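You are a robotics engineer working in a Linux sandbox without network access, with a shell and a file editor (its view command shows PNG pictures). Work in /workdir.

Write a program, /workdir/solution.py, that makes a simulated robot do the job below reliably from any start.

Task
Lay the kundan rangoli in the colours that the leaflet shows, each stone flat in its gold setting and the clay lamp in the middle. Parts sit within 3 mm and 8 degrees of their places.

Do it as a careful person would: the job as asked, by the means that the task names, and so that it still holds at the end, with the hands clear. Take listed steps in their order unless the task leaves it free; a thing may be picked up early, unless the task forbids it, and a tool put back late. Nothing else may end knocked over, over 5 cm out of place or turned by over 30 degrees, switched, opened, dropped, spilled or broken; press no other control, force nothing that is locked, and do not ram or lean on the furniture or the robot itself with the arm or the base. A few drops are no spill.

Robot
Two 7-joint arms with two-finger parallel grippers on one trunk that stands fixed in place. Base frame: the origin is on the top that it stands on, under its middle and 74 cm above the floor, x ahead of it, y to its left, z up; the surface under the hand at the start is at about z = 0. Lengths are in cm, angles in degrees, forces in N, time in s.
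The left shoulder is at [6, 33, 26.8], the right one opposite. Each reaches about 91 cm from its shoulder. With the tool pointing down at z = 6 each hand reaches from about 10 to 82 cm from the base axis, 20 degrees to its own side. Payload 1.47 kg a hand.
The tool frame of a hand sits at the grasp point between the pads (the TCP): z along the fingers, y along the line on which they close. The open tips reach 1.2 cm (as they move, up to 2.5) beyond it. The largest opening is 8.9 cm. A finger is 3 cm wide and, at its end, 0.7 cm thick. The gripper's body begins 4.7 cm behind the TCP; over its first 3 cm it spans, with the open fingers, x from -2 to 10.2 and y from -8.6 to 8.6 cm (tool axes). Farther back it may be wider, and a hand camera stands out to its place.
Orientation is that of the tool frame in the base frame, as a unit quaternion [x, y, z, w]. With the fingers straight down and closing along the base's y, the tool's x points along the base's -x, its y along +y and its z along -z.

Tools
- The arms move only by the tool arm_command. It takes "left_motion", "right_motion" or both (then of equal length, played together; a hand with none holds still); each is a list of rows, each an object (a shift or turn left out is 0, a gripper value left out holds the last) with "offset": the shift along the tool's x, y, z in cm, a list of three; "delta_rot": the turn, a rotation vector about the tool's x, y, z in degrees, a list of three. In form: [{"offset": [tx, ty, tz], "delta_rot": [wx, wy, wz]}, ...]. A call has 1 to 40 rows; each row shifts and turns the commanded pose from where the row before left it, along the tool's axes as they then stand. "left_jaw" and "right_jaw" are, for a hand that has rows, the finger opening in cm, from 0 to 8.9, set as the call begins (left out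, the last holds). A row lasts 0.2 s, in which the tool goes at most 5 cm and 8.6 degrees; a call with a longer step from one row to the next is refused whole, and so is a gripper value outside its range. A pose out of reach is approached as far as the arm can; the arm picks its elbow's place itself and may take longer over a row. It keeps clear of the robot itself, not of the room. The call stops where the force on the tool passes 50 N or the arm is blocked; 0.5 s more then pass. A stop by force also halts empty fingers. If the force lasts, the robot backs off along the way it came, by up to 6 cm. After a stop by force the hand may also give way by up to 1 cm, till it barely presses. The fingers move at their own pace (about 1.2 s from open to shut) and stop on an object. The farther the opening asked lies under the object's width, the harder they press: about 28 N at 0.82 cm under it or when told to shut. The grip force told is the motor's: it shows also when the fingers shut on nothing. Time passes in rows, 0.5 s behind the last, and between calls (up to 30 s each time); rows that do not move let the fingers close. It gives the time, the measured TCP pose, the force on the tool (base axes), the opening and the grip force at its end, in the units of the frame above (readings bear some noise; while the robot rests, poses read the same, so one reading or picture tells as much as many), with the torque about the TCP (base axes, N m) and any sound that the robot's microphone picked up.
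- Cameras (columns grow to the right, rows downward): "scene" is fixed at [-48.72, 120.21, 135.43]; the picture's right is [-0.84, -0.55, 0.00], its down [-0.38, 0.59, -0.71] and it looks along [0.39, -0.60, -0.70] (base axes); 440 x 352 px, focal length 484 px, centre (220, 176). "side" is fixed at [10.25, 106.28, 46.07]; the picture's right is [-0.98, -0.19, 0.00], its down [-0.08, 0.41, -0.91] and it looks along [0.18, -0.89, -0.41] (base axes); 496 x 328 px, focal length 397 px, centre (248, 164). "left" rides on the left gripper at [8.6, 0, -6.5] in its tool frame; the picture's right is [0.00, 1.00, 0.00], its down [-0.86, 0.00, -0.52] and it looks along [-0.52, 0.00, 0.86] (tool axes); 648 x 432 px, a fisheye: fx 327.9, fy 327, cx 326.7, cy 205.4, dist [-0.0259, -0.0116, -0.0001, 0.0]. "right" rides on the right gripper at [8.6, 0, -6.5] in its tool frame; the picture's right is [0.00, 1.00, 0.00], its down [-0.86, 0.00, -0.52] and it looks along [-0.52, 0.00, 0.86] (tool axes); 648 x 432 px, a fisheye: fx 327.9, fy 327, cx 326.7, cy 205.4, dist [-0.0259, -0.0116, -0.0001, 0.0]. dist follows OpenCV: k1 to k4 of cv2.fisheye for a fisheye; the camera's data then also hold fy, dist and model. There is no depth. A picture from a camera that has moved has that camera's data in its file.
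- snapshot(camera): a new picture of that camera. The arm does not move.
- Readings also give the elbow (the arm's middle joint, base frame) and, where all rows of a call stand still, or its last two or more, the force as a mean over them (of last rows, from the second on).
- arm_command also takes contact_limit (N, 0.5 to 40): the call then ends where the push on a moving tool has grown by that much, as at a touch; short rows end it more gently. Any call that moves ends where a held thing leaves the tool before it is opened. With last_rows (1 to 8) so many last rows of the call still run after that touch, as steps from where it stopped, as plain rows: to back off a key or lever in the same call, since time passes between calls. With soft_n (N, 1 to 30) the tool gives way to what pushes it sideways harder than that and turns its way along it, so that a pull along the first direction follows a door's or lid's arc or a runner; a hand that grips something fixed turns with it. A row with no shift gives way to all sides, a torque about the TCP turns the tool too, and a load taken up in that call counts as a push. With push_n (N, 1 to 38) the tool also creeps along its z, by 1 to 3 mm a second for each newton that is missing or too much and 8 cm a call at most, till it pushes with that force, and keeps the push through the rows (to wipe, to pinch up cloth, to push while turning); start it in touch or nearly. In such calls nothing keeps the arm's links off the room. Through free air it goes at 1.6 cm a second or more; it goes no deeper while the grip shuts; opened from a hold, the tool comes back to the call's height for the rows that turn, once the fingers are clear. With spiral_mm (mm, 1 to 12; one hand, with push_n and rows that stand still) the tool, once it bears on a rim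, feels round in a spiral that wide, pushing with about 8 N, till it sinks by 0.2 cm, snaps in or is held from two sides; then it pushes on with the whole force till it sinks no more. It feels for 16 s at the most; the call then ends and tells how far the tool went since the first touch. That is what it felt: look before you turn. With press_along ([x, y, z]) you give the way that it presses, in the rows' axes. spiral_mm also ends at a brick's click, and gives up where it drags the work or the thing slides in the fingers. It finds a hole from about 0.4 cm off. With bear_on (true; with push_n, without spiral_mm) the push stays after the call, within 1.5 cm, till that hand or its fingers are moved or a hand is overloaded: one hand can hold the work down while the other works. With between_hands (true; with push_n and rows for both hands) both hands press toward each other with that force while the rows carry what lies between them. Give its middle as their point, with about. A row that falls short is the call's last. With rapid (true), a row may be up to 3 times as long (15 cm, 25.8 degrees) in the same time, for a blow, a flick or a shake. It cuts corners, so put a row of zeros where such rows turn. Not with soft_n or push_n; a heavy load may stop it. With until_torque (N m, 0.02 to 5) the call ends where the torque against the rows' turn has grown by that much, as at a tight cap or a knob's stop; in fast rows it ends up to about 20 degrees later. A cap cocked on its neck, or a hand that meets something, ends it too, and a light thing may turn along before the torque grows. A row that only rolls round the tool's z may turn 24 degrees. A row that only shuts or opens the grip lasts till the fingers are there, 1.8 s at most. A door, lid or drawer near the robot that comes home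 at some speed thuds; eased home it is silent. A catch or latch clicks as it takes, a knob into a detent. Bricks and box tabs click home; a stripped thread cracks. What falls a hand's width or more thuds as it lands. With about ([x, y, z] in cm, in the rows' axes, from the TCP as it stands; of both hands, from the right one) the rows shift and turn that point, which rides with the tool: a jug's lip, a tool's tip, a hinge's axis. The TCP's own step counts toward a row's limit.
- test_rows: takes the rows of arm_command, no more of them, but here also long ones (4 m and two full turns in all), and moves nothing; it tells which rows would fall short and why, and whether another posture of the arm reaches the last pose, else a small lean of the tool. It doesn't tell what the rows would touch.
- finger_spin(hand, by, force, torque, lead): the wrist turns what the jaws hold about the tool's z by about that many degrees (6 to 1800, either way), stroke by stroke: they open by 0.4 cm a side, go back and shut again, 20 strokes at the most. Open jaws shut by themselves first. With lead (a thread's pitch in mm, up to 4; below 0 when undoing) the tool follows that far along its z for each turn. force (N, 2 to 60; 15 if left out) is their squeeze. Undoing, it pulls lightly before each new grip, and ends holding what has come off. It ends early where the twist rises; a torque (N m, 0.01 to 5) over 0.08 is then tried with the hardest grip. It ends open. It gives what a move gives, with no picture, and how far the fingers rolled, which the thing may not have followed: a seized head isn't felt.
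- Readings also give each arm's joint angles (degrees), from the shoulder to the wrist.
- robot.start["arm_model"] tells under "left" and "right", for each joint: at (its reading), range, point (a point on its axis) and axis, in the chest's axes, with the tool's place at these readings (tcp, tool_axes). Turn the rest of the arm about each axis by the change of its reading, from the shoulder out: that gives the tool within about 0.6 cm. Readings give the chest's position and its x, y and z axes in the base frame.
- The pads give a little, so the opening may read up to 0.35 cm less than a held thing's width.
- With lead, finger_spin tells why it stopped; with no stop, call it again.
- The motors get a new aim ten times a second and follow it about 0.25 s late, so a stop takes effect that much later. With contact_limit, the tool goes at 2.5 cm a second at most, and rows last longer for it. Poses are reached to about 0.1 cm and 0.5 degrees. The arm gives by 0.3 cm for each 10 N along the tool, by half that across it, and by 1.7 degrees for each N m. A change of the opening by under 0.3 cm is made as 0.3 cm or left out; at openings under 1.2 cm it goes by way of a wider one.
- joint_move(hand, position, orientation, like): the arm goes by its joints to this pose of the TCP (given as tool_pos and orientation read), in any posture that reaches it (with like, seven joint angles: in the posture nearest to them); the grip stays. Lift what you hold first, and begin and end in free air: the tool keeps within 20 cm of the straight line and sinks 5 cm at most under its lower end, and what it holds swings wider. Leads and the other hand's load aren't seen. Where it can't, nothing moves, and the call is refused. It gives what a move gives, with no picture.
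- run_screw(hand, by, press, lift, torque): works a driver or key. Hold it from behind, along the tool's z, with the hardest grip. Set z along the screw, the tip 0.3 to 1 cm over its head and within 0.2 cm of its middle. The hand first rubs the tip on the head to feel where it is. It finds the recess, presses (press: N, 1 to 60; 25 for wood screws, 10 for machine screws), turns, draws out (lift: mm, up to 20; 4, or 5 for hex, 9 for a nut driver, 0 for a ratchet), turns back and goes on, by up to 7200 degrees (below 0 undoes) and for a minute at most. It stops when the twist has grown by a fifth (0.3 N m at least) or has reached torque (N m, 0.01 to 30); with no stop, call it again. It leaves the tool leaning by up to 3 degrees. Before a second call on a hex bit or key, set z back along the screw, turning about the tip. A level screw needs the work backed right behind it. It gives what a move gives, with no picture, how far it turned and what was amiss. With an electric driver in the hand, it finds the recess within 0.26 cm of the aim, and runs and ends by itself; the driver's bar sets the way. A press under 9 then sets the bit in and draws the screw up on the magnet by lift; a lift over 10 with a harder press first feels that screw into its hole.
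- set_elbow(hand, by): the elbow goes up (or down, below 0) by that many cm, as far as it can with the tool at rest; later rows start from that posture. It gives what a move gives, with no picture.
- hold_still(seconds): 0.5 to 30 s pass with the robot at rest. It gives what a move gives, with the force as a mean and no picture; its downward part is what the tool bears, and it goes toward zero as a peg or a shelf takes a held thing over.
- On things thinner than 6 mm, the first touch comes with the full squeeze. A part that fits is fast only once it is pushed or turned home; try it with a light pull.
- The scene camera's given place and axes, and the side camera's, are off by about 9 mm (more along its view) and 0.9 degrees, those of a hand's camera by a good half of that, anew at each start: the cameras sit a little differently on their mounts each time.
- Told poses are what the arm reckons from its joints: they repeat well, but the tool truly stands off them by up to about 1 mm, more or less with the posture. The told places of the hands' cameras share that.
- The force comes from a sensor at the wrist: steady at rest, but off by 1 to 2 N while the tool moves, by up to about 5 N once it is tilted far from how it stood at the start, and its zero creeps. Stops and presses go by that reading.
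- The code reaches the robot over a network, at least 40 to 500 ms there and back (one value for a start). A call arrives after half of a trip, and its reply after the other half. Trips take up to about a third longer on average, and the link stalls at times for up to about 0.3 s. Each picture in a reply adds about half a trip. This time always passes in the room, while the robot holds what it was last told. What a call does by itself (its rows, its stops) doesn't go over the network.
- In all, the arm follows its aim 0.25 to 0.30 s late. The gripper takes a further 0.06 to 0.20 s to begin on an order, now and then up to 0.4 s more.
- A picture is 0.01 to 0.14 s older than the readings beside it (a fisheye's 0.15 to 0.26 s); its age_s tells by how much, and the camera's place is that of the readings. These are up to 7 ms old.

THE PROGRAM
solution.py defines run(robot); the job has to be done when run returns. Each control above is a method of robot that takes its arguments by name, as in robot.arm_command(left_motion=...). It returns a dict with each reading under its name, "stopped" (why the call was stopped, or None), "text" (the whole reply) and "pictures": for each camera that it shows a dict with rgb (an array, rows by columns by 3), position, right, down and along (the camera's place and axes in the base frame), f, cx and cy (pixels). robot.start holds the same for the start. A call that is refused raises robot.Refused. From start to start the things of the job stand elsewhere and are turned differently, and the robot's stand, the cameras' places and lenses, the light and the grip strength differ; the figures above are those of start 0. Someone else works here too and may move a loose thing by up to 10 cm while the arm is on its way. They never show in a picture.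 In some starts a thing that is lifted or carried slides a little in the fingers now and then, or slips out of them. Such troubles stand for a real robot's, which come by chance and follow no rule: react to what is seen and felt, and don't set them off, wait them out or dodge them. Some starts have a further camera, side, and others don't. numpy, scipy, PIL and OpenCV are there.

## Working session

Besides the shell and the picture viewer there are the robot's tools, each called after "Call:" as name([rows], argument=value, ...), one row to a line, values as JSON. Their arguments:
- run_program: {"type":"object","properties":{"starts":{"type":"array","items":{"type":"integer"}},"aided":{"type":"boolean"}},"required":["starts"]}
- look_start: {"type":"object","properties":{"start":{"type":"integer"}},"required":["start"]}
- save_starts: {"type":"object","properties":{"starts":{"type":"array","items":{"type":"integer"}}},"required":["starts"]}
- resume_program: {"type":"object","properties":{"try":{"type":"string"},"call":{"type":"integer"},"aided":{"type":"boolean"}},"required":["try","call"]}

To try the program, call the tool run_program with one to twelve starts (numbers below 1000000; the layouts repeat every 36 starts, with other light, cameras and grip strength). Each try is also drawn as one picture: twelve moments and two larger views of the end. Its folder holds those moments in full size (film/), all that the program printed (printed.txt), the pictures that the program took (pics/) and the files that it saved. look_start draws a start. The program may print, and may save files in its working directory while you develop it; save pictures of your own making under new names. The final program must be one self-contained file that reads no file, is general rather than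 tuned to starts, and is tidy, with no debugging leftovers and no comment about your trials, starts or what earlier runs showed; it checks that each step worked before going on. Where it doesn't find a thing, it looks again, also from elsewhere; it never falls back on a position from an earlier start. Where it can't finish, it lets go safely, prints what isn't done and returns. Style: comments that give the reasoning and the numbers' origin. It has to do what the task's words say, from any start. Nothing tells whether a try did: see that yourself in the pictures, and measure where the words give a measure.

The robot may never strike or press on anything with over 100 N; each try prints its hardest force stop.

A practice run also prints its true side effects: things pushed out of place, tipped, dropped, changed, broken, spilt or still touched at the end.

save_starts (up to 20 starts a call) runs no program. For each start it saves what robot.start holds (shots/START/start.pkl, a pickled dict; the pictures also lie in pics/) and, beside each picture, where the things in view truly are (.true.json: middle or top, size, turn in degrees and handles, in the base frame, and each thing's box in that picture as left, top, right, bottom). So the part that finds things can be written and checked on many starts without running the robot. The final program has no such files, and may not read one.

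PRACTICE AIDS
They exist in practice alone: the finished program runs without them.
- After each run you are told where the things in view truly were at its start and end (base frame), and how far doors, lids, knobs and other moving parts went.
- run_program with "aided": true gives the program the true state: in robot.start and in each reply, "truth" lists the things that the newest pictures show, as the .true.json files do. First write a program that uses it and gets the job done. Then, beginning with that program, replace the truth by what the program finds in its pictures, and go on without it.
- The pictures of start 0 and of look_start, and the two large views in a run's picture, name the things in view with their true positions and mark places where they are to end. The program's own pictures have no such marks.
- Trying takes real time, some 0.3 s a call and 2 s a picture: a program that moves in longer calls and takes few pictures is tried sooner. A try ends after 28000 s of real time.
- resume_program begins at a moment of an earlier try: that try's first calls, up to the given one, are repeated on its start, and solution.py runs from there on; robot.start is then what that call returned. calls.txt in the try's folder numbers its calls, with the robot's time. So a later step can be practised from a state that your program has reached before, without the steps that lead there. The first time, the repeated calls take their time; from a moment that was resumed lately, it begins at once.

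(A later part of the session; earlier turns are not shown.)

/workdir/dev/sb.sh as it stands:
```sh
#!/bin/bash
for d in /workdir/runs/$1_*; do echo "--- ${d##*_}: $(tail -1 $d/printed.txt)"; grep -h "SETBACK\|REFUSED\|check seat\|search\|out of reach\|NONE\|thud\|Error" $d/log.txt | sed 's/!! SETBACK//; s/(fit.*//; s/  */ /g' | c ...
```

Call:
run_program(starts=[72,75,76,77,79,81,84,90,95,96,99,100], aided=true)

```text
start 72: the program ran to its end; ended at 915 s after 481 calls; force stops 0; side effects: none; picture: runs/027_start72/film.png
truly, at the start (base frame, cm): drop stone middle [28.4, -4.1, 1.9], turned 23.0 degrees; drop stone middle [24.8, 51.5, 1.9], turned 56.0 degrees; drop stone middle [39.3, -23.1, 1.9], turned 114.0 degrees; drop stone middle [29.3, 58.9, 1.6], turned -22.0 degrees; drop stone middle [21.6, 37.3, 1.9], turned -111.0 degrees; drop stone middle [37.4, 37.1, 1.9], turned -171.0 degrees; diamond stone middle [24.5, -30.8, 1.0], turned 73.0 degrees; diamond stone middle [15.1, 8.3, 1.0], turned 11.0 degrees; diamond stone middle [9.1, -13.4, 1.0], turned -102.0 degrees; diamond stone middle [22.2, 59.1, 1.4], turned -154.0 degrees; diamond stone middle [50.1, 52.1, 1.9], turned -91.0 degrees; diamond stone middle [49.0, -18.6, 1.9], turned -1.0 degrees; octagon stone middle [50.6, -13.2, 1.9], turned 147.0 degrees; octagon stone middle [26.8, -23.1, 1.9], turned 26.0 degrees; octagon stone middle [46.2, 43.7, 1.9], turned -38.0 degrees; octagon stone middle [30.3, 38.6, 1.9], turned -98.0 degrees
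truly, at the end (base frame, cm): drop stone middle [34.5, 10.1, 2.8], turned -90.0 degrees; drop stone middle [34.5, 24.0, 2.8], turned 91.0 degrees; drop stone middle [28.5, 20.4, 2.8], turned 150.0 degrees; drop stone middle [40.5, 13.6, 2.8], turned -29.0 degrees; drop stone middle [40.5, 20.5, 2.8], turned 30.0 degrees; drop stone middle [28.5, 13.5, 2.8], turned -150.0 degrees; diamond stone middle [39.9, 7.7, 2.8], turned -60.0 degrees; diamond stone middle [29.2, 7.8, 2.8], turned 60.0 degrees; diamond stone middle [23.8, 17.0, 2.8], turned 0.0 degrees; diamond stone middle [45.2, 17.1, 2.8], turned 0.0 degrees; diamond stone middle [39.8, 26.3, 2.8], turned -120.0 degrees; diamond stone middle [29.1, 26.3, 2.8], turned 120.0 degrees; octagon stone middle [34.5, 4.7, 2.8], turned 135.0 degrees; octagon stone middle [23.8, 10.8, 2.8], turned -151.0 degrees; octagon stone middle [45.1, 23.2, 2.8], turned 30.0 degrees; octagon stone middle [34.5, 29.3, 2.8], turned -45.0 degrees
laid 19 setbacks 1 calls 481 real 857

start 75: the program ran to its end; ended at 1086 s after 456 calls; force stops 0; side effects: none; picture: runs/027_start75/film.png
truly, at the start (base frame, cm): drop stone middle [40.3, -28.5, 1.9], turned -74.0 degrees; drop stone middle [23.9, 19.4, 1.9], turned 130.0 degrees; drop stone middle [6.7, -20.5, 1.0], turned 177.0 degrees; drop stone middle [19.8, 28.3, 1.9], turned 176.0 degrees; drop stone middle [41.5, 16.7, 1.9], turned -155.0 degrees; drop stone middle [9.7, 13.9, 1.0], turned 59.0 degrees; diamond stone middle [10.6, -11.1, 1.0], turned 99.0 degrees; diamond stone middle [33.4, -37.2, 1.9], turned 81.0 degrees; diamond stone middle [47.7, -27.2, 1.9], turned -137.0 degrees; diamond stone middle [33.2, 39.1, 1.5],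 turned -165.0 degrees; diamond stone middle [50.2, 27.7, 1.9], turned 102.0 degrees; diamond stone middle [49.3, -33.9, 1.9], turned -88.0 degrees; octagon stone middle [16.8, -26.1, 1.3], turned 80.0 degrees; octagon stone middle [21.8, -48.3, 1.0], turned 12.0 degrees; octagon stone middle [39.4, 42.8, 1.0], turned 129.0 degrees; octagon stone middle [45.6, 36.4, 1.9], turned -116.0 degrees
truly, at the end (base frame, cm): drop stone middle [34.5, -9.9, 2.8], turned -90.0 degrees; drop stone middle [28.5, -6.4, 2.8], turned -150.0 degrees; drop stone middle [28.5, 0.4, 2.8], turned 150.0 degrees; drop stone middle [34.5, 3.9, 2.8], turned 90.0 degrees; drop stone middle [40.6, 0.5, 2.8], turned 30.0 degrees; drop stone middle [40.5, -6.5, 2.8], turned -30.0 degrees; diamond stone middle [23.8, -3.0, 2.8], turned 179.0 degrees; diamond stone middle [29.1, -12.2, 2.8], turned 60.0 degrees; diamond stone middle [39.8, 6.3, 2.8], turned -120.0 degrees; diamond stone middle [29.2, 6.3, 2.8], turned -60.0 degrees; diamond stone middle [39.8, -12.3, 2.8], turned -60.0 degrees; diamond stone middle [45.2, -3.0, 2.8], turned 0.0 degrees; octagon stone middle [34.5, -15.3, 2.8], turned 45.0 degrees; octagon stone middle [45.2, -9.2, 2.8], turned 15.0 degrees; octagon stone middle [45.2, 3.2, 2.8], turned -61.0 degrees; octagon stone middle [23.9, -9.1, 2.8], turned 74.0 degrees
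laid 19 setbacks 1 calls 456 real 940

start 76: the program ran to its end; ended at 855 s after 443 calls; force stops 0; side effects: none; picture: runs/027_start76/film.png
truly, at the start (base frame, cm): drop stone middle [46.6, -12.2, 1.9], turned -158.0 degrees; drop stone middle [34.3, 46.4, 1.9], turned -20.0 degrees; drop stone middle [4.0, -17.0, 1.0], turned -64.0 degrees; drop stone middle [23.4, 28.9, 1.9], turned -86.0 degrees; drop stone middle [11.2, 20.5, 1.0], turned -135.0 degrees; drop stone middle [39.0, 27.2, 1.9], turned -82.0 degrees; diamond stone middle [43.3, -19.3, 1.9], turned -4.0 degrees; diamond stone middle [23.5, -14.7, 1.9], turned -34.0 degrees; diamond stone middle [23.8, -32.9, 1.9], turned 111.0 degrees; diamond stone middle [48.9, 46.4, 1.9], turned -67.0 degrees; diamond stone middle [45.7, 29.1, 1.9], turned 63.0 degrees; diamond stone middle [53.4, -18.1, 1.3], turned -69.0 degrees; octagon stone middle [29.0, -40.6, 1.0], turned -115.0 degrees; octagon stone middle [12.2, -6.4, 1.0], turned -40.0 degrees; octagon stone middle [24.4, 39.6, 1.9], turned -179.0 degrees; octagon stone middle [50.4, 36.1, 1.9], turned 141.0 degrees
truly, at the end (base frame, cm): drop stone middle [28.5, 10.5, 2.8], turned 150.0 degrees; drop stone middle [28.5, 3.5, 2.8], turned -150.0 degrees; drop stone middle [34.5, 0.0, 2.8], turned -90.0 degrees; drop stone middle [40.5, 3.5, 2.8], turned -30.0 degrees; drop stone middle [40.5, 10.5, 2.8], turned 30.0 degrees; drop stone middle [34.5, 14.0, 2.8], turned 90.0 degrees; diamond stone middle [39.9, -2.3, 2.8], turned -60.0 degrees; diamond stone middle [29.2, -2.2, 2.8], turned 60.0 degrees; diamond stone middle [23.8, 7.0, 2.8], turned -180.0 degrees; diamond stone middle [45.3, 7.0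, 2.8], turned 180.0 degrees; diamond stone middle [39.9, 16.3, 2.8], turned 60.0 degrees; diamond stone middle [29.1, 16.2, 2.8], turned 120.0 degrees; octagon stone middle [23.9, 13.1, 2.8], turned -120.0 degrees; octagon stone middle [23.8, 0.9, 2.8], turned -15.0 degrees; octagon stone middle [45.2, 13.1, 2.8], turned 30.0 degrees; octagon stone middle [45.2, 0.9, 2.8], turned 14.0 degrees
laid 19 setbacks 0 calls 443 real 801

start 77: the program ran to its end; ended at 1003 s after 472 calls; force stops 0; side effects: none; picture: runs/027_start77/film.png
truly, at the start (base frame, cm): drop stone middle [13.2, -19.5, 1.6], turned 108.0 degrees; drop stone middle [14.3, 50.9, 1.0], turned 69.0 degrees; drop stone middle [33.0, -27.9, 1.9], turned 93.0 degrees; drop stone middle [39.8, 23.9, 1.9], turned -27.0 degrees; drop stone middle [3.9, 19.9, 1.0], turned 99.0 degrees; drop stone middle [26.1, 49.6, 1.0], turned 80.0 degrees; diamond stone middle [22.1, -20.4, 1.9], turned -86.0 degrees; diamond stone middle [23.7, -41.5, 1.0], turned 36.0 degrees; diamond stone middle [8.1, -8.4, 1.0], turned -153.0 degrees; diamond stone middle [18.4, 33.7, 1.9], turned 175.0 degrees; diamond stone middle [41.6, 31.8, 1.9], turned -151.0 degrees; diamond stone middle [44.0, -32.8, 1.9], turned -8.0 degrees; octagon stone middle [28.4, -21.6, 1.9], turned 104.0 degrees; octagon stone middle [46.9, -24.7, 1.5], turned 78.0 degrees; octagon stone middle [34.4, 47.2, 1.0], turned 169.0 degrees; octagon stone middle [12.6, 42.7, 1.0], turned 129.0 degrees
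truly, at the end (base frame, cm): drop stone middle [35.5, 5.4, 2.8], turned 30.0 degrees; drop stone middle [35.6, -1.5, 2.8], turned -30.0 degrees; drop stone middle [29.5, -4.9, 2.8], turned -90.0 degrees; drop stone middle [23.5, -1.5, 2.8], turned -150.0 degrees; drop stone middle [23.5, 5.5, 2.8], turned 149.0 degrees; drop stone middle [29.5, 8.9, 2.8], turned 90.0 degrees; diamond stone middle [34.9, -7.3, 2.8], turned 120.0 degrees; diamond stone middle [40.2, 2.0, 2.8], turned -180.0 degrees; diamond stone middle [18.9, 2.0, 2.8], turned 180.0 degrees; diamond stone middle [24.2, 11.2, 2.8], turned -60.0 degrees; diamond stone middle [34.8, 11.3, 2.8], turned 60.0 degrees; diamond stone middle [24.1, -7.2, 2.8], turned 60.0 degrees; octagon stone middle [18.9, 8.1, 2.8], turned 150.0 degrees; octagon stone middle [18.9, -4.2, 2.8], turned -105.0 degrees; octagon stone middle [40.2, 8.1, 2.8], turned -16.0 degrees; octagon stone middle [29.5, 14.3, 2.8], turned -180.0 degrees
laid 19 setbacks 1 calls 472 real 929

start 79: the program ran to its end; ended at 1114 s after 490 calls; force stops 0; side effects: none; picture: runs/027_start79/film.png
truly, at the start (base frame, cm): drop stone middle [50.5, -22.5, 1.9], turned -124.0 degrees; drop stone middle [48.2, 46.4, 1.9], turned -155.0 degrees; drop stone middle [39.0, -40.0, 1.0], turned 162.0 degrees; drop stone middle [37.9, 50.0, 1.0], turned -138.0 degrees; drop stone middle [12.6, 0.8, 1.0], turned -179.0 degrees; drop stone middle [27.7, 42.7, 1.9], turned 170.0 degrees; diamond stone middle [9.7, -8.5, 1.0], turned -71.0 degrees; diamond stone middle [49.0, -29.6, 1.9], turned 76.0 degrees; diamond stone middle [16.5, -29.2, 1.0], turned -143.0 degrees; diamond stone middle [20.6, 35.6, 1.9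], turned 99.0 degrees; diamond stone middle [46.1, 32.5, 1.9], turned -152.0 degrees; diamond stone middle [31.6, -41.0, 1.0], turned -65.0 degrees; octagon stone middle [36.5, -13.0, 1.9], turned -5.0 degrees; octagon stone middle [41.4, -31.5, 1.9], turned -4.0 degrees; octagon stone middle [31.5, 54.1, 1.0], turned -24.0 degrees; octagon stone middle [15.6, 24.5, 1.0], turned 150.0 degrees
truly, at the end (base frame, cm): drop stone middle [40.5, 10.4, 2.8], turned 30.0 degrees; drop stone middle [28.5, 3.5, 2.8], turned -149.0 degrees; drop stone middle [34.5, 0.0, 2.8], turned -90.0 degrees; drop stone middle [40.5, 3.6, 2.8], turned -30.0 degrees; drop stone middle [28.5, 10.5, 2.8], turned 150.0 degrees; drop stone middle [34.5, 13.9, 2.8], turned 90.0 degrees; diamond stone middle [39.9, -2.3, 2.8], turned -60.0 degrees; diamond stone middle [29.2, -2.3, 2.8], turned 60.0 degrees; diamond stone middle [23.8, 7.0, 2.8], turned 0.0 degrees; diamond stone middle [45.2, 7.0, 2.8], turned 0.0 degrees; diamond stone middle [39.9, 16.3, 2.8], turned -120.0 degrees; diamond stone middle [29.1, 16.2, 2.8], turned -60.0 degrees; octagon stone middle [23.9, 13.2, 2.8], turned 60.0 degrees; octagon stone middle [45.1, 0.9, 2.8], turned -30.0 degrees; octagon stone middle [45.1, 13.2, 2.8], turned 165.0 degrees; octagon stone middle [23.8, 0.8, 2.8], turned -15.0 degrees
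laid 19 setbacks 3 calls 490 real 977

start 81: the program ran to its end; ended at 1162 s after 578 calls; force stops 0; side effects: none; picture: runs/027_start81/film.png
truly, at the start (base frame, cm): drop stone middle [44.6, -13.0, 1.9], turned -158.0 degrees; drop stone middle [25.3, 28.8, 1.9], turned 56.0 degrees; drop stone middle [31.7, -39.6, 1.0], turned -113.0 degrees; drop stone middle [33.1, 26.2, 1.9], turned 78.0 degrees; drop stone middle [47.6, 33.6, 1.9], turned -124.0 degrees; drop stone middle [12.3, 22.7, 1.0], turned -150.0 degrees; diamond stone middle [7.1, -10.9, 1.0], turned 80.0 degrees; diamond stone middle [53.1, -26.3, 1.3], turned 113.0 degrees; diamond stone middle [54.3, -20.0, 1.0], turned 89.0 degrees; diamond stone middle [19.6, 39.4, 1.9], turned -32.0 degrees; diamond stone middle [28.5, 43.7, 1.9], turned 79.0 degrees; diamond stone middle [40.5, -20.0, 1.9], turned -44.0 degrees; octagon stone middle [14.3, -17.7, 1.0], turned -177.0 degrees; octagon stone middle [34.2, -15.6, 1.9], turned 92.0 degrees; octagon stone middle [48.4, 47.8, 1.9], turned -19.0 degrees; octagon stone middle [40.7, 43.6, 1.9], turned -5.0 degrees
truly, at the end (base frame, cm): drop stone middle [28.5, 10.5, 2.8], turned 150.0 degrees; drop stone middle [40.5, 3.5, 2.8], turned -30.0 degrees; drop stone middle [34.5, 0.0, 2.8], turned -90.0 degrees; drop stone middle [34.5, 13.9, 2.8], turned 90.0 degrees; drop stone middle [40.5, 10.5, 2.8], turned 30.0 degrees; drop stone middle [28.5, 3.6, 2.8], turned -150.0 degrees; diamond stone middle [23.7, 7.0, 2.8], turned 0.0 degrees; diamond stone middle [45.1, 7.0, 2.8], turned 0.0 degrees; diamond stone middle [39.8, -2.3, 2.8], turned -60.0 degrees; diamond stone middle [29.2, 16.3, 2.8],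 turned -60.0 degrees; diamond stone middle [39.8, 16.3, 2.8], turned 60.0 degrees; diamond stone middle [29.2, -2.2, 2.8], turned 60.0 degrees; octagon stone middle [34.4, -5.3, 2.8], turned 180.0 degrees; octagon stone middle [45.1, 0.8, 2.8], turned 150.0 degrees; octagon stone middle [45.2, 13.1, 2.8], turned 120.0 degrees; octagon stone middle [34.5, 19.3, 2.8], turned 0.0 degrees
laid 19 setbacks 6 calls 578 real 1076

start 84: the program ran to its end; ended at 1074 s after 540 calls; force stops 0; side effects: none; picture: runs/027_start84/film.png
truly, at the start (base frame, cm): drop stone middle [39.0, -28.9, 1.9], turned 110.0 degrees; drop stone middle [48.9, 47.2, 1.9], turned -91.0 degrees; drop stone middle [24.5, -29.7, 1.9], turned 131.0 degrees; drop stone middle [12.0, 17.9, 1.0], turned -114.0 degrees; drop stone middle [35.3, 57.0, 1.0], turned -26.0 degrees; drop stone middle [31.0, 33.0, 1.9], turned -97.0 degrees; diamond stone middle [39.7, -16.1, 1.9], turned -83.0 degrees; diamond stone middle [16.4, -17.8, 1.3], turned -106.0 degrees; diamond stone middle [38.8, -40.8, 1.0], turned -4.0 degrees; diamond stone middle [17.7, 48.7, 1.4], turned 177.0 degrees; diamond stone middle [23.3, 37.9, 1.9], turned -15.0 degrees; diamond stone middle [8.7, -5.4, 1.0], turned 4.0 degrees; octagon stone middle [33.7, -14.5, 1.9], turned 104.0 degrees; octagon stone middle [28.1, -40.2, 1.0], turned 61.0 degrees; octagon stone middle [34.1, 41.3, 1.9], turned 67.0 degrees; octagon stone middle [29.4, 50.1, 1.3], turned -179.0 degrees
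truly, at the end (base frame, cm): drop stone middle [28.5, 10.5, 2.8], turned 150.0 degrees; drop stone middle [40.5, 3.6, 2.8], turned -30.0 degrees; drop stone middle [34.5, 0.1, 2.8], turned -90.0 degrees; drop stone middle [34.5, 14.0, 2.8], turned 90.0 degrees; drop stone middle [40.6, 10.5, 2.8], turned 30.0 degrees; drop stone middle [28.5, 3.5, 2.8], turned -150.0 degrees; diamond stone middle [23.8, 7.0, 2.8], turned 180.0 degrees; diamond stone middle [29.1, -2.2, 2.8], turned 59.0 degrees; diamond stone middle [39.8, -2.2, 2.8], turned 120.0 degrees; diamond stone middle [45.2, 7.0, 2.8], turned 180.0 degrees; diamond stone middle [39.8, 16.3, 2.8], turned -120.0 degrees; diamond stone middle [29.2, 16.3, 2.8], turned -60.0 degrees; octagon stone middle [23.8, 13.1, 2.8], turned 60.0 degrees; octagon stone middle [45.1, 0.8, 2.8], turned 15.0 degrees; octagon stone middle [45.1, 13.2, 2.8], turned -15.0 degrees; octagon stone middle [23.8, 0.9, 2.8], turned 30.0 degrees
laid 19 setbacks 7 calls 540 real 985

start 90: the program ran to its end; ended at 1003 s after 443 calls; force stops 0; side effects: none; picture: runs/027_start90/film.png
truly, at the start (base frame, cm): drop stone middle [43.9, -22.3, 1.9], turned 110.0 degrees; drop stone middle [45.5, 49.2, 1.6], turned 97.0 degrees; drop stone middle [33.5, -20.3, 1.9], turned 4.0 degrees; drop stone middle [20.6, 55.1, 1.0], turned -74.0 degrees; drop stone middle [21.0, 38.3, 1.9], turned -1.0 degrees; drop stone middle [14.2, 18.2, 1.0], turned -175.0 degrees; diamond stone middle [34.5, -33.9, 1.9], turned 154.0 degrees; diamond stone middle [37.5, -42.7, 1.0], turned -100.0 degrees; diamond stone middle [47.5, -31.1, 1.9], turned -37.0 degrees; diamond stone middle [28.7, 51.6, 1.0], turned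 153.0 degrees; diamond stone middle [47.2, 25.7, 1.9], turned -116.0 degrees; diamond stone middle [17.7, -17.5, 1.4], turned -60.0 degrees; octagon stone middle [9.2, -1.7, 1.0], turned -45.0 degrees; octagon stone middle [24.6, -31.4, 1.9], turned 3.0 degrees; octagon stone middle [46.6, 40.5, 1.9], turned 94.0 degrees; octagon stone middle [6.3, 19.6, 1.0], turned 131.0 degrees
truly, at the end (base frame, cm): drop stone middle [28.5, 10.5, 2.8], turned 150.0 degrees; drop stone middle [28.5, 3.5, 2.8], turned -150.0 degrees; drop stone middle [34.5, 0.1, 2.8], turned -90.0 degrees; drop stone middle [40.5, 3.5, 2.8], turned -30.0 degrees; drop stone middle [40.6, 10.5, 2.8], turned 30.0 degrees; drop stone middle [34.4, 14.0, 2.8], turned 90.0 degrees; diamond stone middle [39.9, -2.2, 2.8], turned 120.0 degrees; diamond stone middle [45.2, 7.0, 2.8], turned 180.0 degrees; diamond stone middle [23.8, 7.0, 2.8], turned 0.0 degrees; diamond stone middle [29.2, 16.2, 2.8], turned 120.0 degrees; diamond stone middle [39.9, 16.3, 2.8], turned 60.0 degrees; diamond stone middle [29.1, -2.3, 2.8], turned 60.0 degrees; octagon stone middle [34.5, -5.3, 2.8], turned 0.0 degrees; octagon stone middle [23.9, 0.8, 2.8], turned 30.0 degrees; octagon stone middle [45.1, 13.2, 2.8], turned 75.0 degrees; octagon stone middle [34.5, 19.3, 2.8], turned 135.0 degrees
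laid 19 setbacks 0 calls 443 real 890

start 95: the program ran to its end; ended at 1177 s after 574 calls; force stops 0; side effects: none; picture: runs/027_start95/film.png
truly, at the start (base frame, cm): drop stone middle [24.3, -48.7, 1.0], turned 136.0 degrees; drop stone middle [35.7, 29.9, 1.9], turned 12.0 degrees; drop stone middle [30.2, -31.6, 1.9], turned 26.0 degrees; drop stone middle [48.3, 28.5, 1.9], turned -165.0 degrees; drop stone middle [18.8, 16.1, 1.9], turned -25.0 degrees; drop stone middle [27.7, 18.4, 1.9], turned -56.0 degrees; diamond stone middle [38.6, -25.5, 1.9], turned 83.0 degrees; diamond stone middle [16.8, -31.1, 1.3], turned 110.0 degrees; diamond stone middle [50.9, -35.8, 1.9], turned -51.0 degrees; diamond stone middle [42.4, 44.7, 1.0], turned 43.0 degrees; diamond stone middle [44.1, 16.6, 1.9], turned 92.0 degrees; diamond stone middle [49.9, -29.8, 1.9], turned 1.0 degrees; octagon stone middle [38.2, -20.3, 1.9], turned 2.0 degrees; octagon stone middle [9.8, -42.9, 1.0], turned 23.0 degrees; octagon stone middle [4.5, 19.9, 1.0], turned -87.0 degrees; octagon stone middle [35.8, 19.7, 1.9], turned 36.0 degrees
truly, at the end (base frame, cm): drop stone middle [40.5, 0.5, 2.8], turned 30.0 degrees; drop stone middle [40.5, -6.4, 2.8], turned -29.0 degrees; drop stone middle [34.4, -9.9, 2.8], turned -90.0 degrees; drop stone middle [34.5, 3.9, 2.8], turned 90.0 degrees; drop stone middle [28.4, 0.5, 2.8], turned 150.0 degrees; drop stone middle [28.4, -6.5, 2.8], turned -150.0 degrees; diamond stone middle [39.9, -12.2, 2.8], turned 120.0 degrees; diamond stone middle [29.2, -12.2, 2.8], turned 60.0 degrees; diamond stone middle [39.8, 6.3, 2.8], turned -120.0 degrees; diamond stone middle [29.1, 6.2, 2.8], turned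 -60.0 degrees; diamond stone middle [23.8, -3.0, 2.8], turned -180.0 degrees; diamond stone middle [45.2, -3.0, 2.8], turned -179.0 degrees; octagon stone middle [45.1, 3.2, 2.8], turned 166.0 degrees; octagon stone middle [45.2, -9.1, 2.8], turned -120.0 degrees; octagon stone middle [23.8, 3.1, 2.8], turned 60.0 degrees; octagon stone middle [34.4, 9.3, 2.8], turned 45.0 degrees
laid 19 setbacks 6 calls 574 real 1082

start 96: the program ran to its end; ended at 960 s after 446 calls; force stops 0; side effects: none; picture: runs/027_start96/film.png
truly, at the start (base frame, cm): drop stone middle [24.9, -32.5, 1.9], turned 102.0 degrees; drop stone middle [47.9, 10.2, 1.9], turned 131.0 degrees; drop stone middle [10.2, -54.1, 1.0], turned -29.0 degrees; drop stone middle [23.1, 17.2, 1.9], turned 2.0 degrees; drop stone middle [33.2, 36.1, 1.0], turned 145.0 degrees; drop stone middle [13.5, 2.1, 1.0], turned -50.0 degrees; diamond stone middle [48.4, -49.5, 1.9], turned -94.0 degrees; diamond stone middle [41.5, -50.2, 1.9], turned 126.0 degrees; diamond stone middle [45.3, -43.1, 1.9], turned -75.0 degrees; diamond stone middle [42.2, 34.1, 1.0], turned -84.0 degrees; diamond stone middle [34.9, 24.2, 1.9], turned -126.0 degrees; diamond stone middle [33.5, -54.9, 1.6], turned -76.0 degrees; octagon stone middle [22.1, -47.0, 1.9], turned -33.0 degrees; octagon stone middle [6.9, -42.0, 1.0], turned 94.0 degrees; octagon stone middle [23.9, 32.7, 1.0], turned -137.0 degrees; octagon stone middle [41.7, 17.0, 1.9], turned 109.0 degrees
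truly, at the end (base frame, cm): drop stone middle [40.5, -9.5, 2.8], turned 30.0 degrees; drop stone middle [34.5, -6.0, 2.8], turned 90.0 degrees; drop stone middle [34.5, -20.0, 2.8], turned -90.0 degrees; drop stone middle [40.5, -16.5, 2.8], turned -30.0 degrees; drop stone middle [28.4, -9.5, 2.8], turned 150.0 degrees; drop stone middle [28.4, -16.5, 2.8], turned -150.0 degrees; diamond stone middle [39.8, -3.7, 2.8], turned -120.0 degrees; diamond stone middle [45.2, -13.0, 2.8], turned 180.0 degrees; diamond stone middle [39.9, -22.3, 2.8], turned -60.0 degrees; diamond stone middle [29.2, -22.3, 2.8], turned -120.0 degrees; diamond stone middle [23.8, -13.0, 2.8], turned 0.0 degrees; diamond stone middle [29.2, -3.7, 2.8], turned 120.0 degrees; octagon stone middle [45.1, -6.9, 2.8], turned -105.0 degrees; octagon stone middle [34.5, -0.7, 2.8], turned -89.0 degrees; octagon stone middle [23.9, -6.8, 2.8], turned -165.0 degrees; octagon stone middle [23.8, -19.1, 2.8], turned 120.0 degrees
laid 19 setbacks 0 calls 446 real 853

start 99: the program ran to its end; ended at 1203 s after 490 calls; force stops 0; side effects: none; picture: runs/027_start99/film.png
truly, at the start (base frame, cm): drop stone middle [16.3, -29.8, 1.0], turned -137.0 degrees; drop stone middle [42.6, 17.4, 1.9], turned 7.0 degrees; drop stone middle [47.9, -41.9, 1.9], turned 153.0 degrees; drop stone middle [13.5, 14.0, 1.0], turned -26.0 degrees; drop stone middle [26.4, 31.2, 1.9], turned -57.0 degrees; drop stone middle [49.0, 23.7, 1.9], turned -139.0 degrees; diamond stone middle [32.8, -22.2, 1.9], turned -84.0 degrees; diamond stone middle [26.3, -45.7, 1.5], turned -81.0 degrees; diamond stone middle [41.0, -40.5, 1.9], turned 104.0 degrees; diamond stone middle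 [18.4, 42.7, 1.0], turned -114.0 degrees; diamond stone middle [25.9, 43.5, 1.0], turned 58.0 degrees; diamond stone middle [8.1, -41.8, 1.0], turned 48.0 degrees; octagon stone middle [54.5, -32.0, 1.0], turned 151.0 degrees; octagon stone middle [12.7, -13.1, 1.0], turned 58.0 degrees; octagon stone middle [43.9, 39.1, 1.4], turned -120.0 degrees; octagon stone middle [19.7, 34.4, 1.9], turned 47.0 degrees
truly, at the end (base frame, cm): drop stone middle [34.5, -10.0, 2.8], turned -90.0 degrees; drop stone middle [28.5, -6.5, 2.8], turned -149.0 degrees; drop stone middle [40.5, 0.5, 2.8], turned 30.0 degrees; drop stone middle [34.5, 3.9, 2.8], turned 90.0 degrees; drop stone middle [28.5, 0.5, 2.8], turned 150.0 degrees; drop stone middle [40.6, -6.5, 2.8], turned -30.0 degrees; diamond stone middle [23.8, -3.0, 2.8], turned 0.0 degrees; diamond stone middle [45.1, -3.0, 2.8], turned 0.0 degrees; diamond stone middle [39.8, 6.3, 2.8], turned 59.0 degrees; diamond stone middle [29.2, 6.3, 2.8], turned -60.0 degrees; diamond stone middle [39.9, -12.3, 2.8], turned 120.0 degrees; diamond stone middle [29.2, -12.2, 2.8], turned 60.0 degrees; octagon stone middle [34.5, -15.3, 2.8], turned -45.0 degrees; octagon stone middle [23.9, -9.2, 2.8], turned -15.0 degrees; octagon stone middle [23.9, 3.1, 2.8], turned 105.0 degrees; octagon stone middle [45.2, -9.2, 2.8], turned 15.0 degrees
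laid 19 setbacks 1 calls 490 real 1040

start 100: the program ran to its end; ended at 1360 s after 679 calls; force stops 0; side effects: none; picture: runs/027_start100/film.png
truly, at the start (base frame, cm): drop stone middle [33.1, -19.1, 1.9], turned -31.0 degrees; drop stone middle [28.0, 41.9, 1.9], turned 72.0 degrees; drop stone middle [26.1, -31.5, 1.9], turned 151.0 degrees; drop stone middle [30.2, 30.9, 1.9], turned 87.0 degrees; drop stone middle [30.7, 20.6, 1.9], turned -12.0 degrees; drop stone middle [44.6, 30.4, 1.9], turned -45.0 degrees; diamond stone middle [6.6, -7.7, 1.0], turned 52.0 degrees; diamond stone middle [39.2, -28.0, 1.9], turned -40.0 degrees; diamond stone middle [21.3, 52.0, 1.0], turned 77.0 degrees; diamond stone middle [9.2, 43.7, 1.0], turned -97.0 degrees; diamond stone middle [15.8, -31.9, 1.9], turned -169.0 degrees; octagon stone middle [8.5, -22.7, 1.0], turned 149.0 degrees; octagon stone middle [25.8, -37.2, 1.9], turned -98.0 degrees; octagon stone middle [37.0, 20.5, 1.9], turned 42.0 degrees; octagon stone middle [21.6, 41.5, 1.9], turned 36.0 degrees; octagon stone middle [26.7, -24.9, 1.9], turned -122.0 degrees
truly, at the end (base frame, cm): drop stone middle [35.5, 5.4, 2.8], turned 29.0 degrees; drop stone middle [23.5, -1.5, 2.8], turned -150.0 degrees; drop stone middle [29.5, -5.0, 2.8], turned -90.0 degrees; drop stone middle [29.5, 8.9, 2.8], turned 90.0 degrees; drop stone middle [23.5, 5.4, 2.8], turned 150.0 degrees; drop stone middle [35.5, -1.5, 2.8], turned -30.0 degrees; diamond stone middle [34.9, -7.3, 2.8], turned -60.0 degrees; diamond stone middle [24.1, -7.3, 2.8], turned 60.0 degrees; diamond stone middle [18.8, 2.0, 2.8], turned 0.0 degrees; diamond stone middle [40.3, 2.0, 2.8],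 turned 0.0 degrees; diamond stone middle [34.9, 11.2, 2.8], turned -120.0 degrees; diamond stone middle [24.2, 11.2, 2.8], turned -60.0 degrees; octagon stone middle [18.9, 8.2, 2.8], turned 106.0 degrees; octagon stone middle [40.2, -4.2, 2.8], turned -30.0 degrees; octagon stone middle [40.1, 8.2, 2.8], turned 164.0 degrees; octagon stone middle [29.5, 14.3, 2.8], turned -45.0 degrees
laid 19 setbacks 12 calls 679 real 1250
```

```bash
cd /workdir && rm -rf tmp/src_ctx9a && cp -r src tmp/src_ctx9a && dev/sb.sh 027 90 | grep -v "stands on the rim\|did not arrive: stopped.*held thing\|joint_move .* STOP"; grep -h "seated\|DOUBT" runs/027_*/log.txt | grep -o "tilt [0-9]*$" | sort | uniq -c
```

```text
--- start100: laid 19 setbacks 12 calls 679 real 1250
[ 121 244] the red drop has moved in the fingers 
[ 325 652] REFUSED joint_move it found no way there; nothing moved [117.1 -35.6 5.6 165. -
[ 327 654] REFUSED joint_move it found no way there; nothing moved [103.8 -36.3 7.4 168.5 
[ 329 655] REFUSED joint_move it found no way there; nothing moved [ 97.9 -36.2 7.5 170. 8
[ 331 656] REFUSED joint_move it found no way there; nothing moved [ 94.2 -36.6 8.3 170.9 
[ 333 657] REFUSED joint_move it found no way there; nothing moved [ 91.7 -36.6 9.7 171.2 
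[ 333 657] a move was refused: it found no way there; nothing moved 
[ 343 681] arm_command left at [ 17.4 -32.64 7.94] w 3.72 F [-0.2, -0.2, 0.3] ['left hand 
[ 344 681] the fingers did not get down to the orange diamond 
[ 356 709] arm_command left at [ 17.5 -32.55 8.05] w 3.72 F [-0.5, 0.0, 0.3] ['left hand o
[ 357 709] the fingers did not get down to the orange diamond 
[ 390 774] arm_command left at [ 17.31 -32.57 7.78] w 3.72 F [-0.5, 0.1, 0.1] ['left hand 
[ 391 774] the fingers did not get down to the orange diamond 
[ 403 803] arm_command left at [ 17.43 -32.62 8.07] w 3.72 F [-0.1, -0.4, -0.1] ['left han
[ 404 803] the fingers did not get down to the orange diamond 
[ 416 833] arm_command left at [ 17.4 -32.59 7.77] w 3.72 F [-0.7, 0.0, 0.6] ['left hand o
[ 417 833] the fingers did not get down to the orange diamond 
[ 429 863] arm_command left at [ 17.37 -32.64 7.92] w 3.72 F [-0.3, -0.1, 0.3] ['left hand
[ 430 863] the fingers did not get down to the orange diamond 
[ 442 893] arm_command left at [ 17.41 -32.57 7.89] w 3.72 F [-0.6, 0.3, 0.5] ['left hand 
[ 443 893] the fingers did not get down to the orange diamond 
[ 594 1202] the yellow octagon has moved in the fingers 
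[ 673 1348] check seat orange diamond
--- start72: laid 19 setbacks 1 calls 481 real 857
[ 110 202] the fingers did not get down to the red drop 
--- start75: laid 19 setbacks 1 calls 456 real 940
[ 97 229] arm_command left at [ 10.1 -20.65 6.56] w 4.37 F [0.0, 0.5, 0.3] ['left hand out
[ 98 229] the fingers did not get down to the red drop 
[ 181 426] REFUSED joint_move it found no way there; nothing moved [ 44.1 -29.2 1.7 165.2 
[ 182 426] REFUSED joint_move it found no way there; nothing moved [ 44.1 -29.2 1.7 165.2 
[ 392 934] REFUSED joint_move it found no way there; nothing moved [ 52.6 -30.3 -3.5 164.2
[ 393 934] REFUSED joint_move it found no way there; nothing moved [ 52.6 -30.3 -3.5 164.2
--- start76: laid 19 setbacks 0 calls 443 real 801
--- start77: laid 19 setbacks 1 calls 472 real 929
[ 129 283] grasp NONE
[ 135 293] the blue diamond is no longer where it was 
--- start79: laid 19 setbacks 3 calls 490 real 977
[ 209 448] check seat green drop
[ 294 648] arm_command left at [ 17. -29.02 4.82] w 3.72 F [-0.4, 0.8, 0.0] ['left hand ou
[ 295 648] the fingers did not get down to the blue diamond 
[ 445 1005] the pink octagon has moved in the fingers 
--- start81: laid 19 setbacks 6 calls 578 real 1076
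[ 183 345] the red drop has moved in the fingers 
[ 197 380] the green drop is not in the fingers 
[ 206 396] grasp NONE
[ 263 525] the green drop is not in the fingers 
--- start84: laid 19 setbacks 7 calls 540 real 985
[ 45 77] search clay
[ 125 240] check seat green drop
[ 136 261] the green drop is not in the fingers 
[ 304 596] the blue diamond is not in the fingers 
[ 320 631] REFUSED joint_move it found no way there; nothing moved [ 67.3 -18.1 3.2 155. -
[ 323 636] REFUSED joint_move it found no way there; nothing moved [ 68.9 -16.2 0.9 154.7 
[ 340 676] the orange diamond has moved in the fingers 
[ 422 844] the yellow octagon is not in the fingers 
--- start90: laid 19 setbacks 0 calls 443 real 890
--- start95: laid 19 setbacks 6 calls 574 real 1082
[ 95 187] the red drop has moved in the fingers 
[ 110 220] the red drop has moved in the fingers 
[ 280 574] the fingers did not get down to the orange diamond 
[ 292 600] arm_command left at [ 17.42 -31.02 5.32] w 5.01 F [-0.6, 0.0, 0.2] ['left hand 
[ 293 600] the fingers did not get down to the orange diamond 
--- start96: laid 19 setbacks 0 calls 446 real 853
[ 301 629] check seat orange diamond
--- start99: laid 19 setbacks 1 calls 490 real 1040
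[ 124 309] the green drop is not in the fingers 
[ 329 797] check seat orange diamond
    405 tilt 0
```

```bash
cd /workdir && f(){ echo "--- $1"; awk -F'[][ ]+' -v a=$2 -v b=$3 '$2>=a && $2<=b' runs/027_start$1/log.txt | grep "handle\|grasp \|SETBACK\|set down\|PUSH" | cut -c1-170; }; f 100 320 475; sed -n 1,200p src/p2_room.py | grep -n "" | sed -n '1,105p' | cut -d: -f2-
```

```text
--- 100
[ 320  646] == handle orange diamond [ -1.4  -10.19   0.96] setbacks 0 seen 4 True
[ 333  657]   !! SETBACK a move was refused: it found no way there; nothing moved (fit 0.96)
[ 334  658] == handle orange diamond [ 16.1  -31.77   1.9 ] setbacks 0 seen 10 True
[ 338  668]   grasp left ASIDE tool [ 16.91 -32.4    3.86] tilt 8 open 3.6 cost 56 q [ 64.  55.  26.  59. -15.  74.  62.] cpu 1.8
[ 344  681]   !! SETBACK the fingers did not get down to the orange diamond (fit 0.81)
[ 345  682] == handle orange diamond [ 15.93 -31.94   1.97] setbacks 1 seen 13 True
[ 351  698]   grasp left ASIDE tool [ 16.94 -32.38   3.88] tilt 8 open 3.6 cost 55 q [ 64.  55.  25.  59. -14.  74.  62.] cpu 2.1
[ 357  709]   !! SETBACK the fingers did not get down to the orange diamond (fit 0.82)
[ 358  711] == handle orange diamond [ -1.4  -10.19   0.96] setbacks 1 seen 5 True
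[ 366  722]   grasp right straight tool [ -1.39 -10.15   3.06] tilt 0 open 3.6 cost 13 q [100. -37.   9. 172.   8.  45. 158.] cpu 0.3
[ 381  752] == handle orange diamond [ 16.01 -31.99   2.02] setbacks 2 seen 17 True
[ 385  762]   grasp left ASIDE tool [ 16.9  -32.38   3.85] tilt 8 open 3.6 cost 56 q [ 64.  55.  25.  59. -14.  74.  62.] cpu 1.8
[ 391  774]   !! SETBACK the fingers did not get down to the orange diamond (fit 0.83)
[ 392  776] == handle orange diamond [ 15.88 -31.94   1.97] setbacks 3 seen 20 True
[ 398  792]   grasp left ASIDE tool [ 16.94 -32.39   3.89] tilt 8 open 3.6 cost 55 q [ 64.  55.  26.  59. -15.  74.  62.] cpu 1.9
[ 404  803]   !! SETBACK the fingers did not get down to the orange diamond (fit 0.87)
[ 405  804] == handle orange diamond [ 16.   -31.9    1.98] setbacks 4 seen 23 True
[ 411  820]   grasp left ASIDE tool [ 16.93 -32.39   3.88] tilt 8 open 3.6 cost 55 q [ 64.  55.  26.  59. -15.  74.  62.] cpu 1.9
[ 417  833]   !! SETBACK the fingers did not get down to the orange diamond (fit 0.85)
[ 418  834] == handle orange diamond [ 15.94 -31.96   1.97] setbacks 5 seen 26 True
[ 424  851]   grasp left ASIDE tool [ 16.94 -32.4    3.88] tilt 8 open 3.6 cost 55 q [ 64.  55.  26.  59. -14.  74.  62.] cpu 2.5
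[ 430  863]   !! SETBACK the fingers did not get down to the orange diamond (fit 0.85)
[ 431  865] == handle orange diamond [ 15.93 -31.95   1.98] setbacks 6 seen 29 True
[ 437  880]   grasp left ASIDE tool [ 16.93 -32.4    3.9 ] tilt 8 open 3.6 cost 55 q [ 64.  55.  25.  59. -14.  74.  62.] cpu 1.9
[ 443  893]   !! SETBACK the fingers did not get down to the orange diamond (fit 0.83)
[ 444  895] == handle orange diamond [ 15.94 -31.96   1.98] setbacks 7 seen 32 True
[ 450  911]   grasp left ASIDE tool [ 17.23 -32.55   3.92] tilt 16 open 3.6 cost 69 q [70. 66. 14. 35.  0. 89. 54.] cpu 2.3
[ 459  934]   set down [ 36.99 -22.     2.03] tilt 4.3 yaw 123.2 tool [ 36.99 -20.77   3.97] tilt 12
[ 461  943] == handle orange diamond [ 37.01 -22.09   2.54] setbacks 7 seen 35 True
[ 467  953]   grasp right straight tool [ 37.01 -21.81   3.98] tilt 0 open 3.6 cost 13 q [ 18. -14.   2. 155.   1.  39.  46.] cpu 0.2


# ---------------------------------------------------------------------------------------------
# Shapes of the robot and the room, as balls and distance functions. The robot keeps clear only
# of itself, and the wall on the right is within reach of the elbow.
# ---------------------------------------------------------------------------------------------
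def balls(capsules, spacing=0.8):
    """Rows (x, y, z, radius) along capsules (end, end, radius), spaced by a share of the radius."""
    rows = []
    for a, b, r in capsules:
        n = int(np.ceil(np.linalg.norm(np.subtract(b, a)) / (spacing * r))) + 1
        rows += [(*p, r) for p in np.linspace(a, b, n)]
    return np.array(rows)


# Outlines of the links as the cameras show them, in the frame of the arm straight up.
LINK_BALLS = [balls(c) for c in (
    [((0, 0, -24), (0, 0, -12), 4.7), ((-7, -1.5, -24), (-7, 1.5, -24), 2.0), ((0, 0, -25), (0, 0, -25), 6.3),
     ((0, 0, -20), (0, 0, -20), 5.8), ((0, 0, -16), (0, 0, -16), 5.2)],
    [((0, 0, -8.5), (0, 0, 0), 4.7), ((0, 3.5, 0), (0, 6, 0), 4.8)],
    [((0, 8.5, 0), (0, 8.5, 12), 4.8), ((0, 5, 12), (0, 0, 12), 4.8), ((0, 0, 15), (0, 0, 18), 4.5)],
    [((1.5, 0, 21), (5.25, 0, 29.3), 4.5), ((5.25, -3, 29.3), (5.25, -6, 29.3), 4.4)],
    [((5.25, -8, 29.3), (-2.5, -8, 39), 4.3), ((-2.5, -4, 39), (-2.5, 0, 39.5), 4.4),
     ((-2.5, 0, 43), (-2.5, 0, 46), 4.1)],
    [((-2.5, 0, 49), (-2.5, 0, 51), 4.0), ((-2.5, -3, 54), (-2.5, -6.5, 63.55), 3.7)],
    [((-2.5, -3.5, 63.55), (-2.5, 2, 63.55), 4.0), ((-6, 0, 63.55), (-6, 0, 63.55), 4.0),
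     ((-10.1, 0, 62), (-10.1, 0, 71), 4.1)],
)]
LINK_OF_BALL = np.concatenate([[k] * len(b) for k, b in enumerate(LINK_BALLS)])
LINK_RADII = np.concatenate([b[:, 3] for b in LINK_BALLS])
# The camera mast between the arms: foot, bracket, pole.
MAST_BALLS = balls([((0, 0, 0), (0, 0, 5), 4.5), ((6, 0, 10), (-8, 0, 10), 3.0),
                    ((0, 0, 12), (-17, 0, 80), 2.5), ((-12, 0, 92), (0, 0, 100), 7.0)])
# What the robot's own check adds to the gripper, opposite the camera.
BACK_OF_HAND = balls([((-4.2, 0, -7), (-4.2, 0, -14), 3.0)])
WIDEST = 8.9
FINGER_WIDTH = 3.0


def tip_reach(opening):
    """How far the finger tips stand beyond the TCP: they swing on 5.5 cm links."""
    return 2.5 - 5.5 + np.sqrt(5.5 ** 2 - (opening / 2 - 0.9) ** 2)


@cache
def body_balls(opening):
    """The gripper behind its fingers, in the tool frame: wrist, housing, camera and knuckles."""
    parts = [((0, 0, -10), (0, 0, -15), 4.2), ((0, -4, -16), (0, 4, -16), 1.8),
             ((-4.2, 0, -9), (-4.2, 0, -12), 1.8), ((0, -3.5, -7), (0, 3.5, -7), 2.3),
             ((9.3, 0, -7.8), (9.3, 0, -7.8), 2.3), ((8, 0, -9), (3.7, 0, -12), 1.1)]
    for s in (1, -1):
        knuckle = (0, s * (4.8 + opening / 3), -3.45 - 0.35 * opening)
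        parts += [((0, s * (opening / 2 + 1.3), tip_reach(opening) - 5.2), knuckle, 1.3),
                  (knuckle, (0, s * 4.5, -9), 1.3)]
    return balls(parts, 1.0)


def finger_points(opening):
    """Points on the last 3 cm of both fingers, which thicken from 0.7 cm at their ends."""
    across = np.linspace(-FINGER_WIDTH / 2, FINGER_WIDTH / 2, 7)
    return np.array([(x, s * (opening / 2 + out), tip_reach(opening) - up) for x in across for s in (1, -1)
                     for out, up in ((0, 0), (0.7, 0), (0, 1), (0.85, 1), (1.0, 2), (1.15, 3))])


def hand_balls(opening):
    y, z = opening / 2, tip_reach(opening)
    fingers = [((x, s * (y + 0.4), z - 0.6), (x, s * (y + 0.7), z - 4), 0.9) for x in (-0.9, 0.9) for s in (1, -1)]
    return np.vstack([body_balls(opening), balls(fingers, 1.3)])


def arm_points(hand, q):
    """Centres of the link balls, and the tool's pose, in the base frame."""
    frames = link_frames(q)
    points = np.concatenate([carry(T, b[:, :3]) for T, b in zip(frames, LINK_BALLS)], -2)
    return points * ([1, -1, 1] if hand == "left" else 1), mirrored(hand, frames[-1])


def gaps(points, radii, others, other_radii):
    """Smallest gap from each ball (..., n) to the other balls (..., m)."""
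    square = ((points ** 2).sum(-1)[..., None] + (others ** 2).sum(-1)[..., None, :]
              - 2 * points @ np.swapaxes(others, -1, -2))
    return (np.sqrt(np.maximum(square, 0)) - other_radii).min(-1) - radii


def outside(excess):
    """Distance to a box or wedge, from the distances to its faces (last axis)."""
    return np.linalg.norm(np.maximum(excess, 0), axis=-1) + np.minimum(excess.max(-1), 0)


def to_cylinder(P, centre, radius, top):
    return outside(np.stack([np.linalg.norm(P[..., :2] - centre, axis=-1) - radius, P[..., 2] - top], -1))


def to_columns(P):
    return to_cylinder(np.abs(P), np.abs(SHOULDER[:2]), 4.7, SHOULDER[2])


def to_feet(tools, opening):
    """How far the finger tips are from a bulge round each column's foot, which the robot keeps
    them out of (mapped with test_rows to 0.4 cm)."""
    P = carry(tools, np.array([[0, s * (opening / 2 + 0.35), tip_reach(opening) - 1.0] for s in (1, -1)]))
    x, y, z = P[..., 0] - np.clip(P[..., 0], 3.5, 7.65), np.abs(P[..., 1]) - 33.0, P[..., 2] - 5.6
    return np.sqrt(x * x + y * y + z * z).min(-1) - 8.6
```

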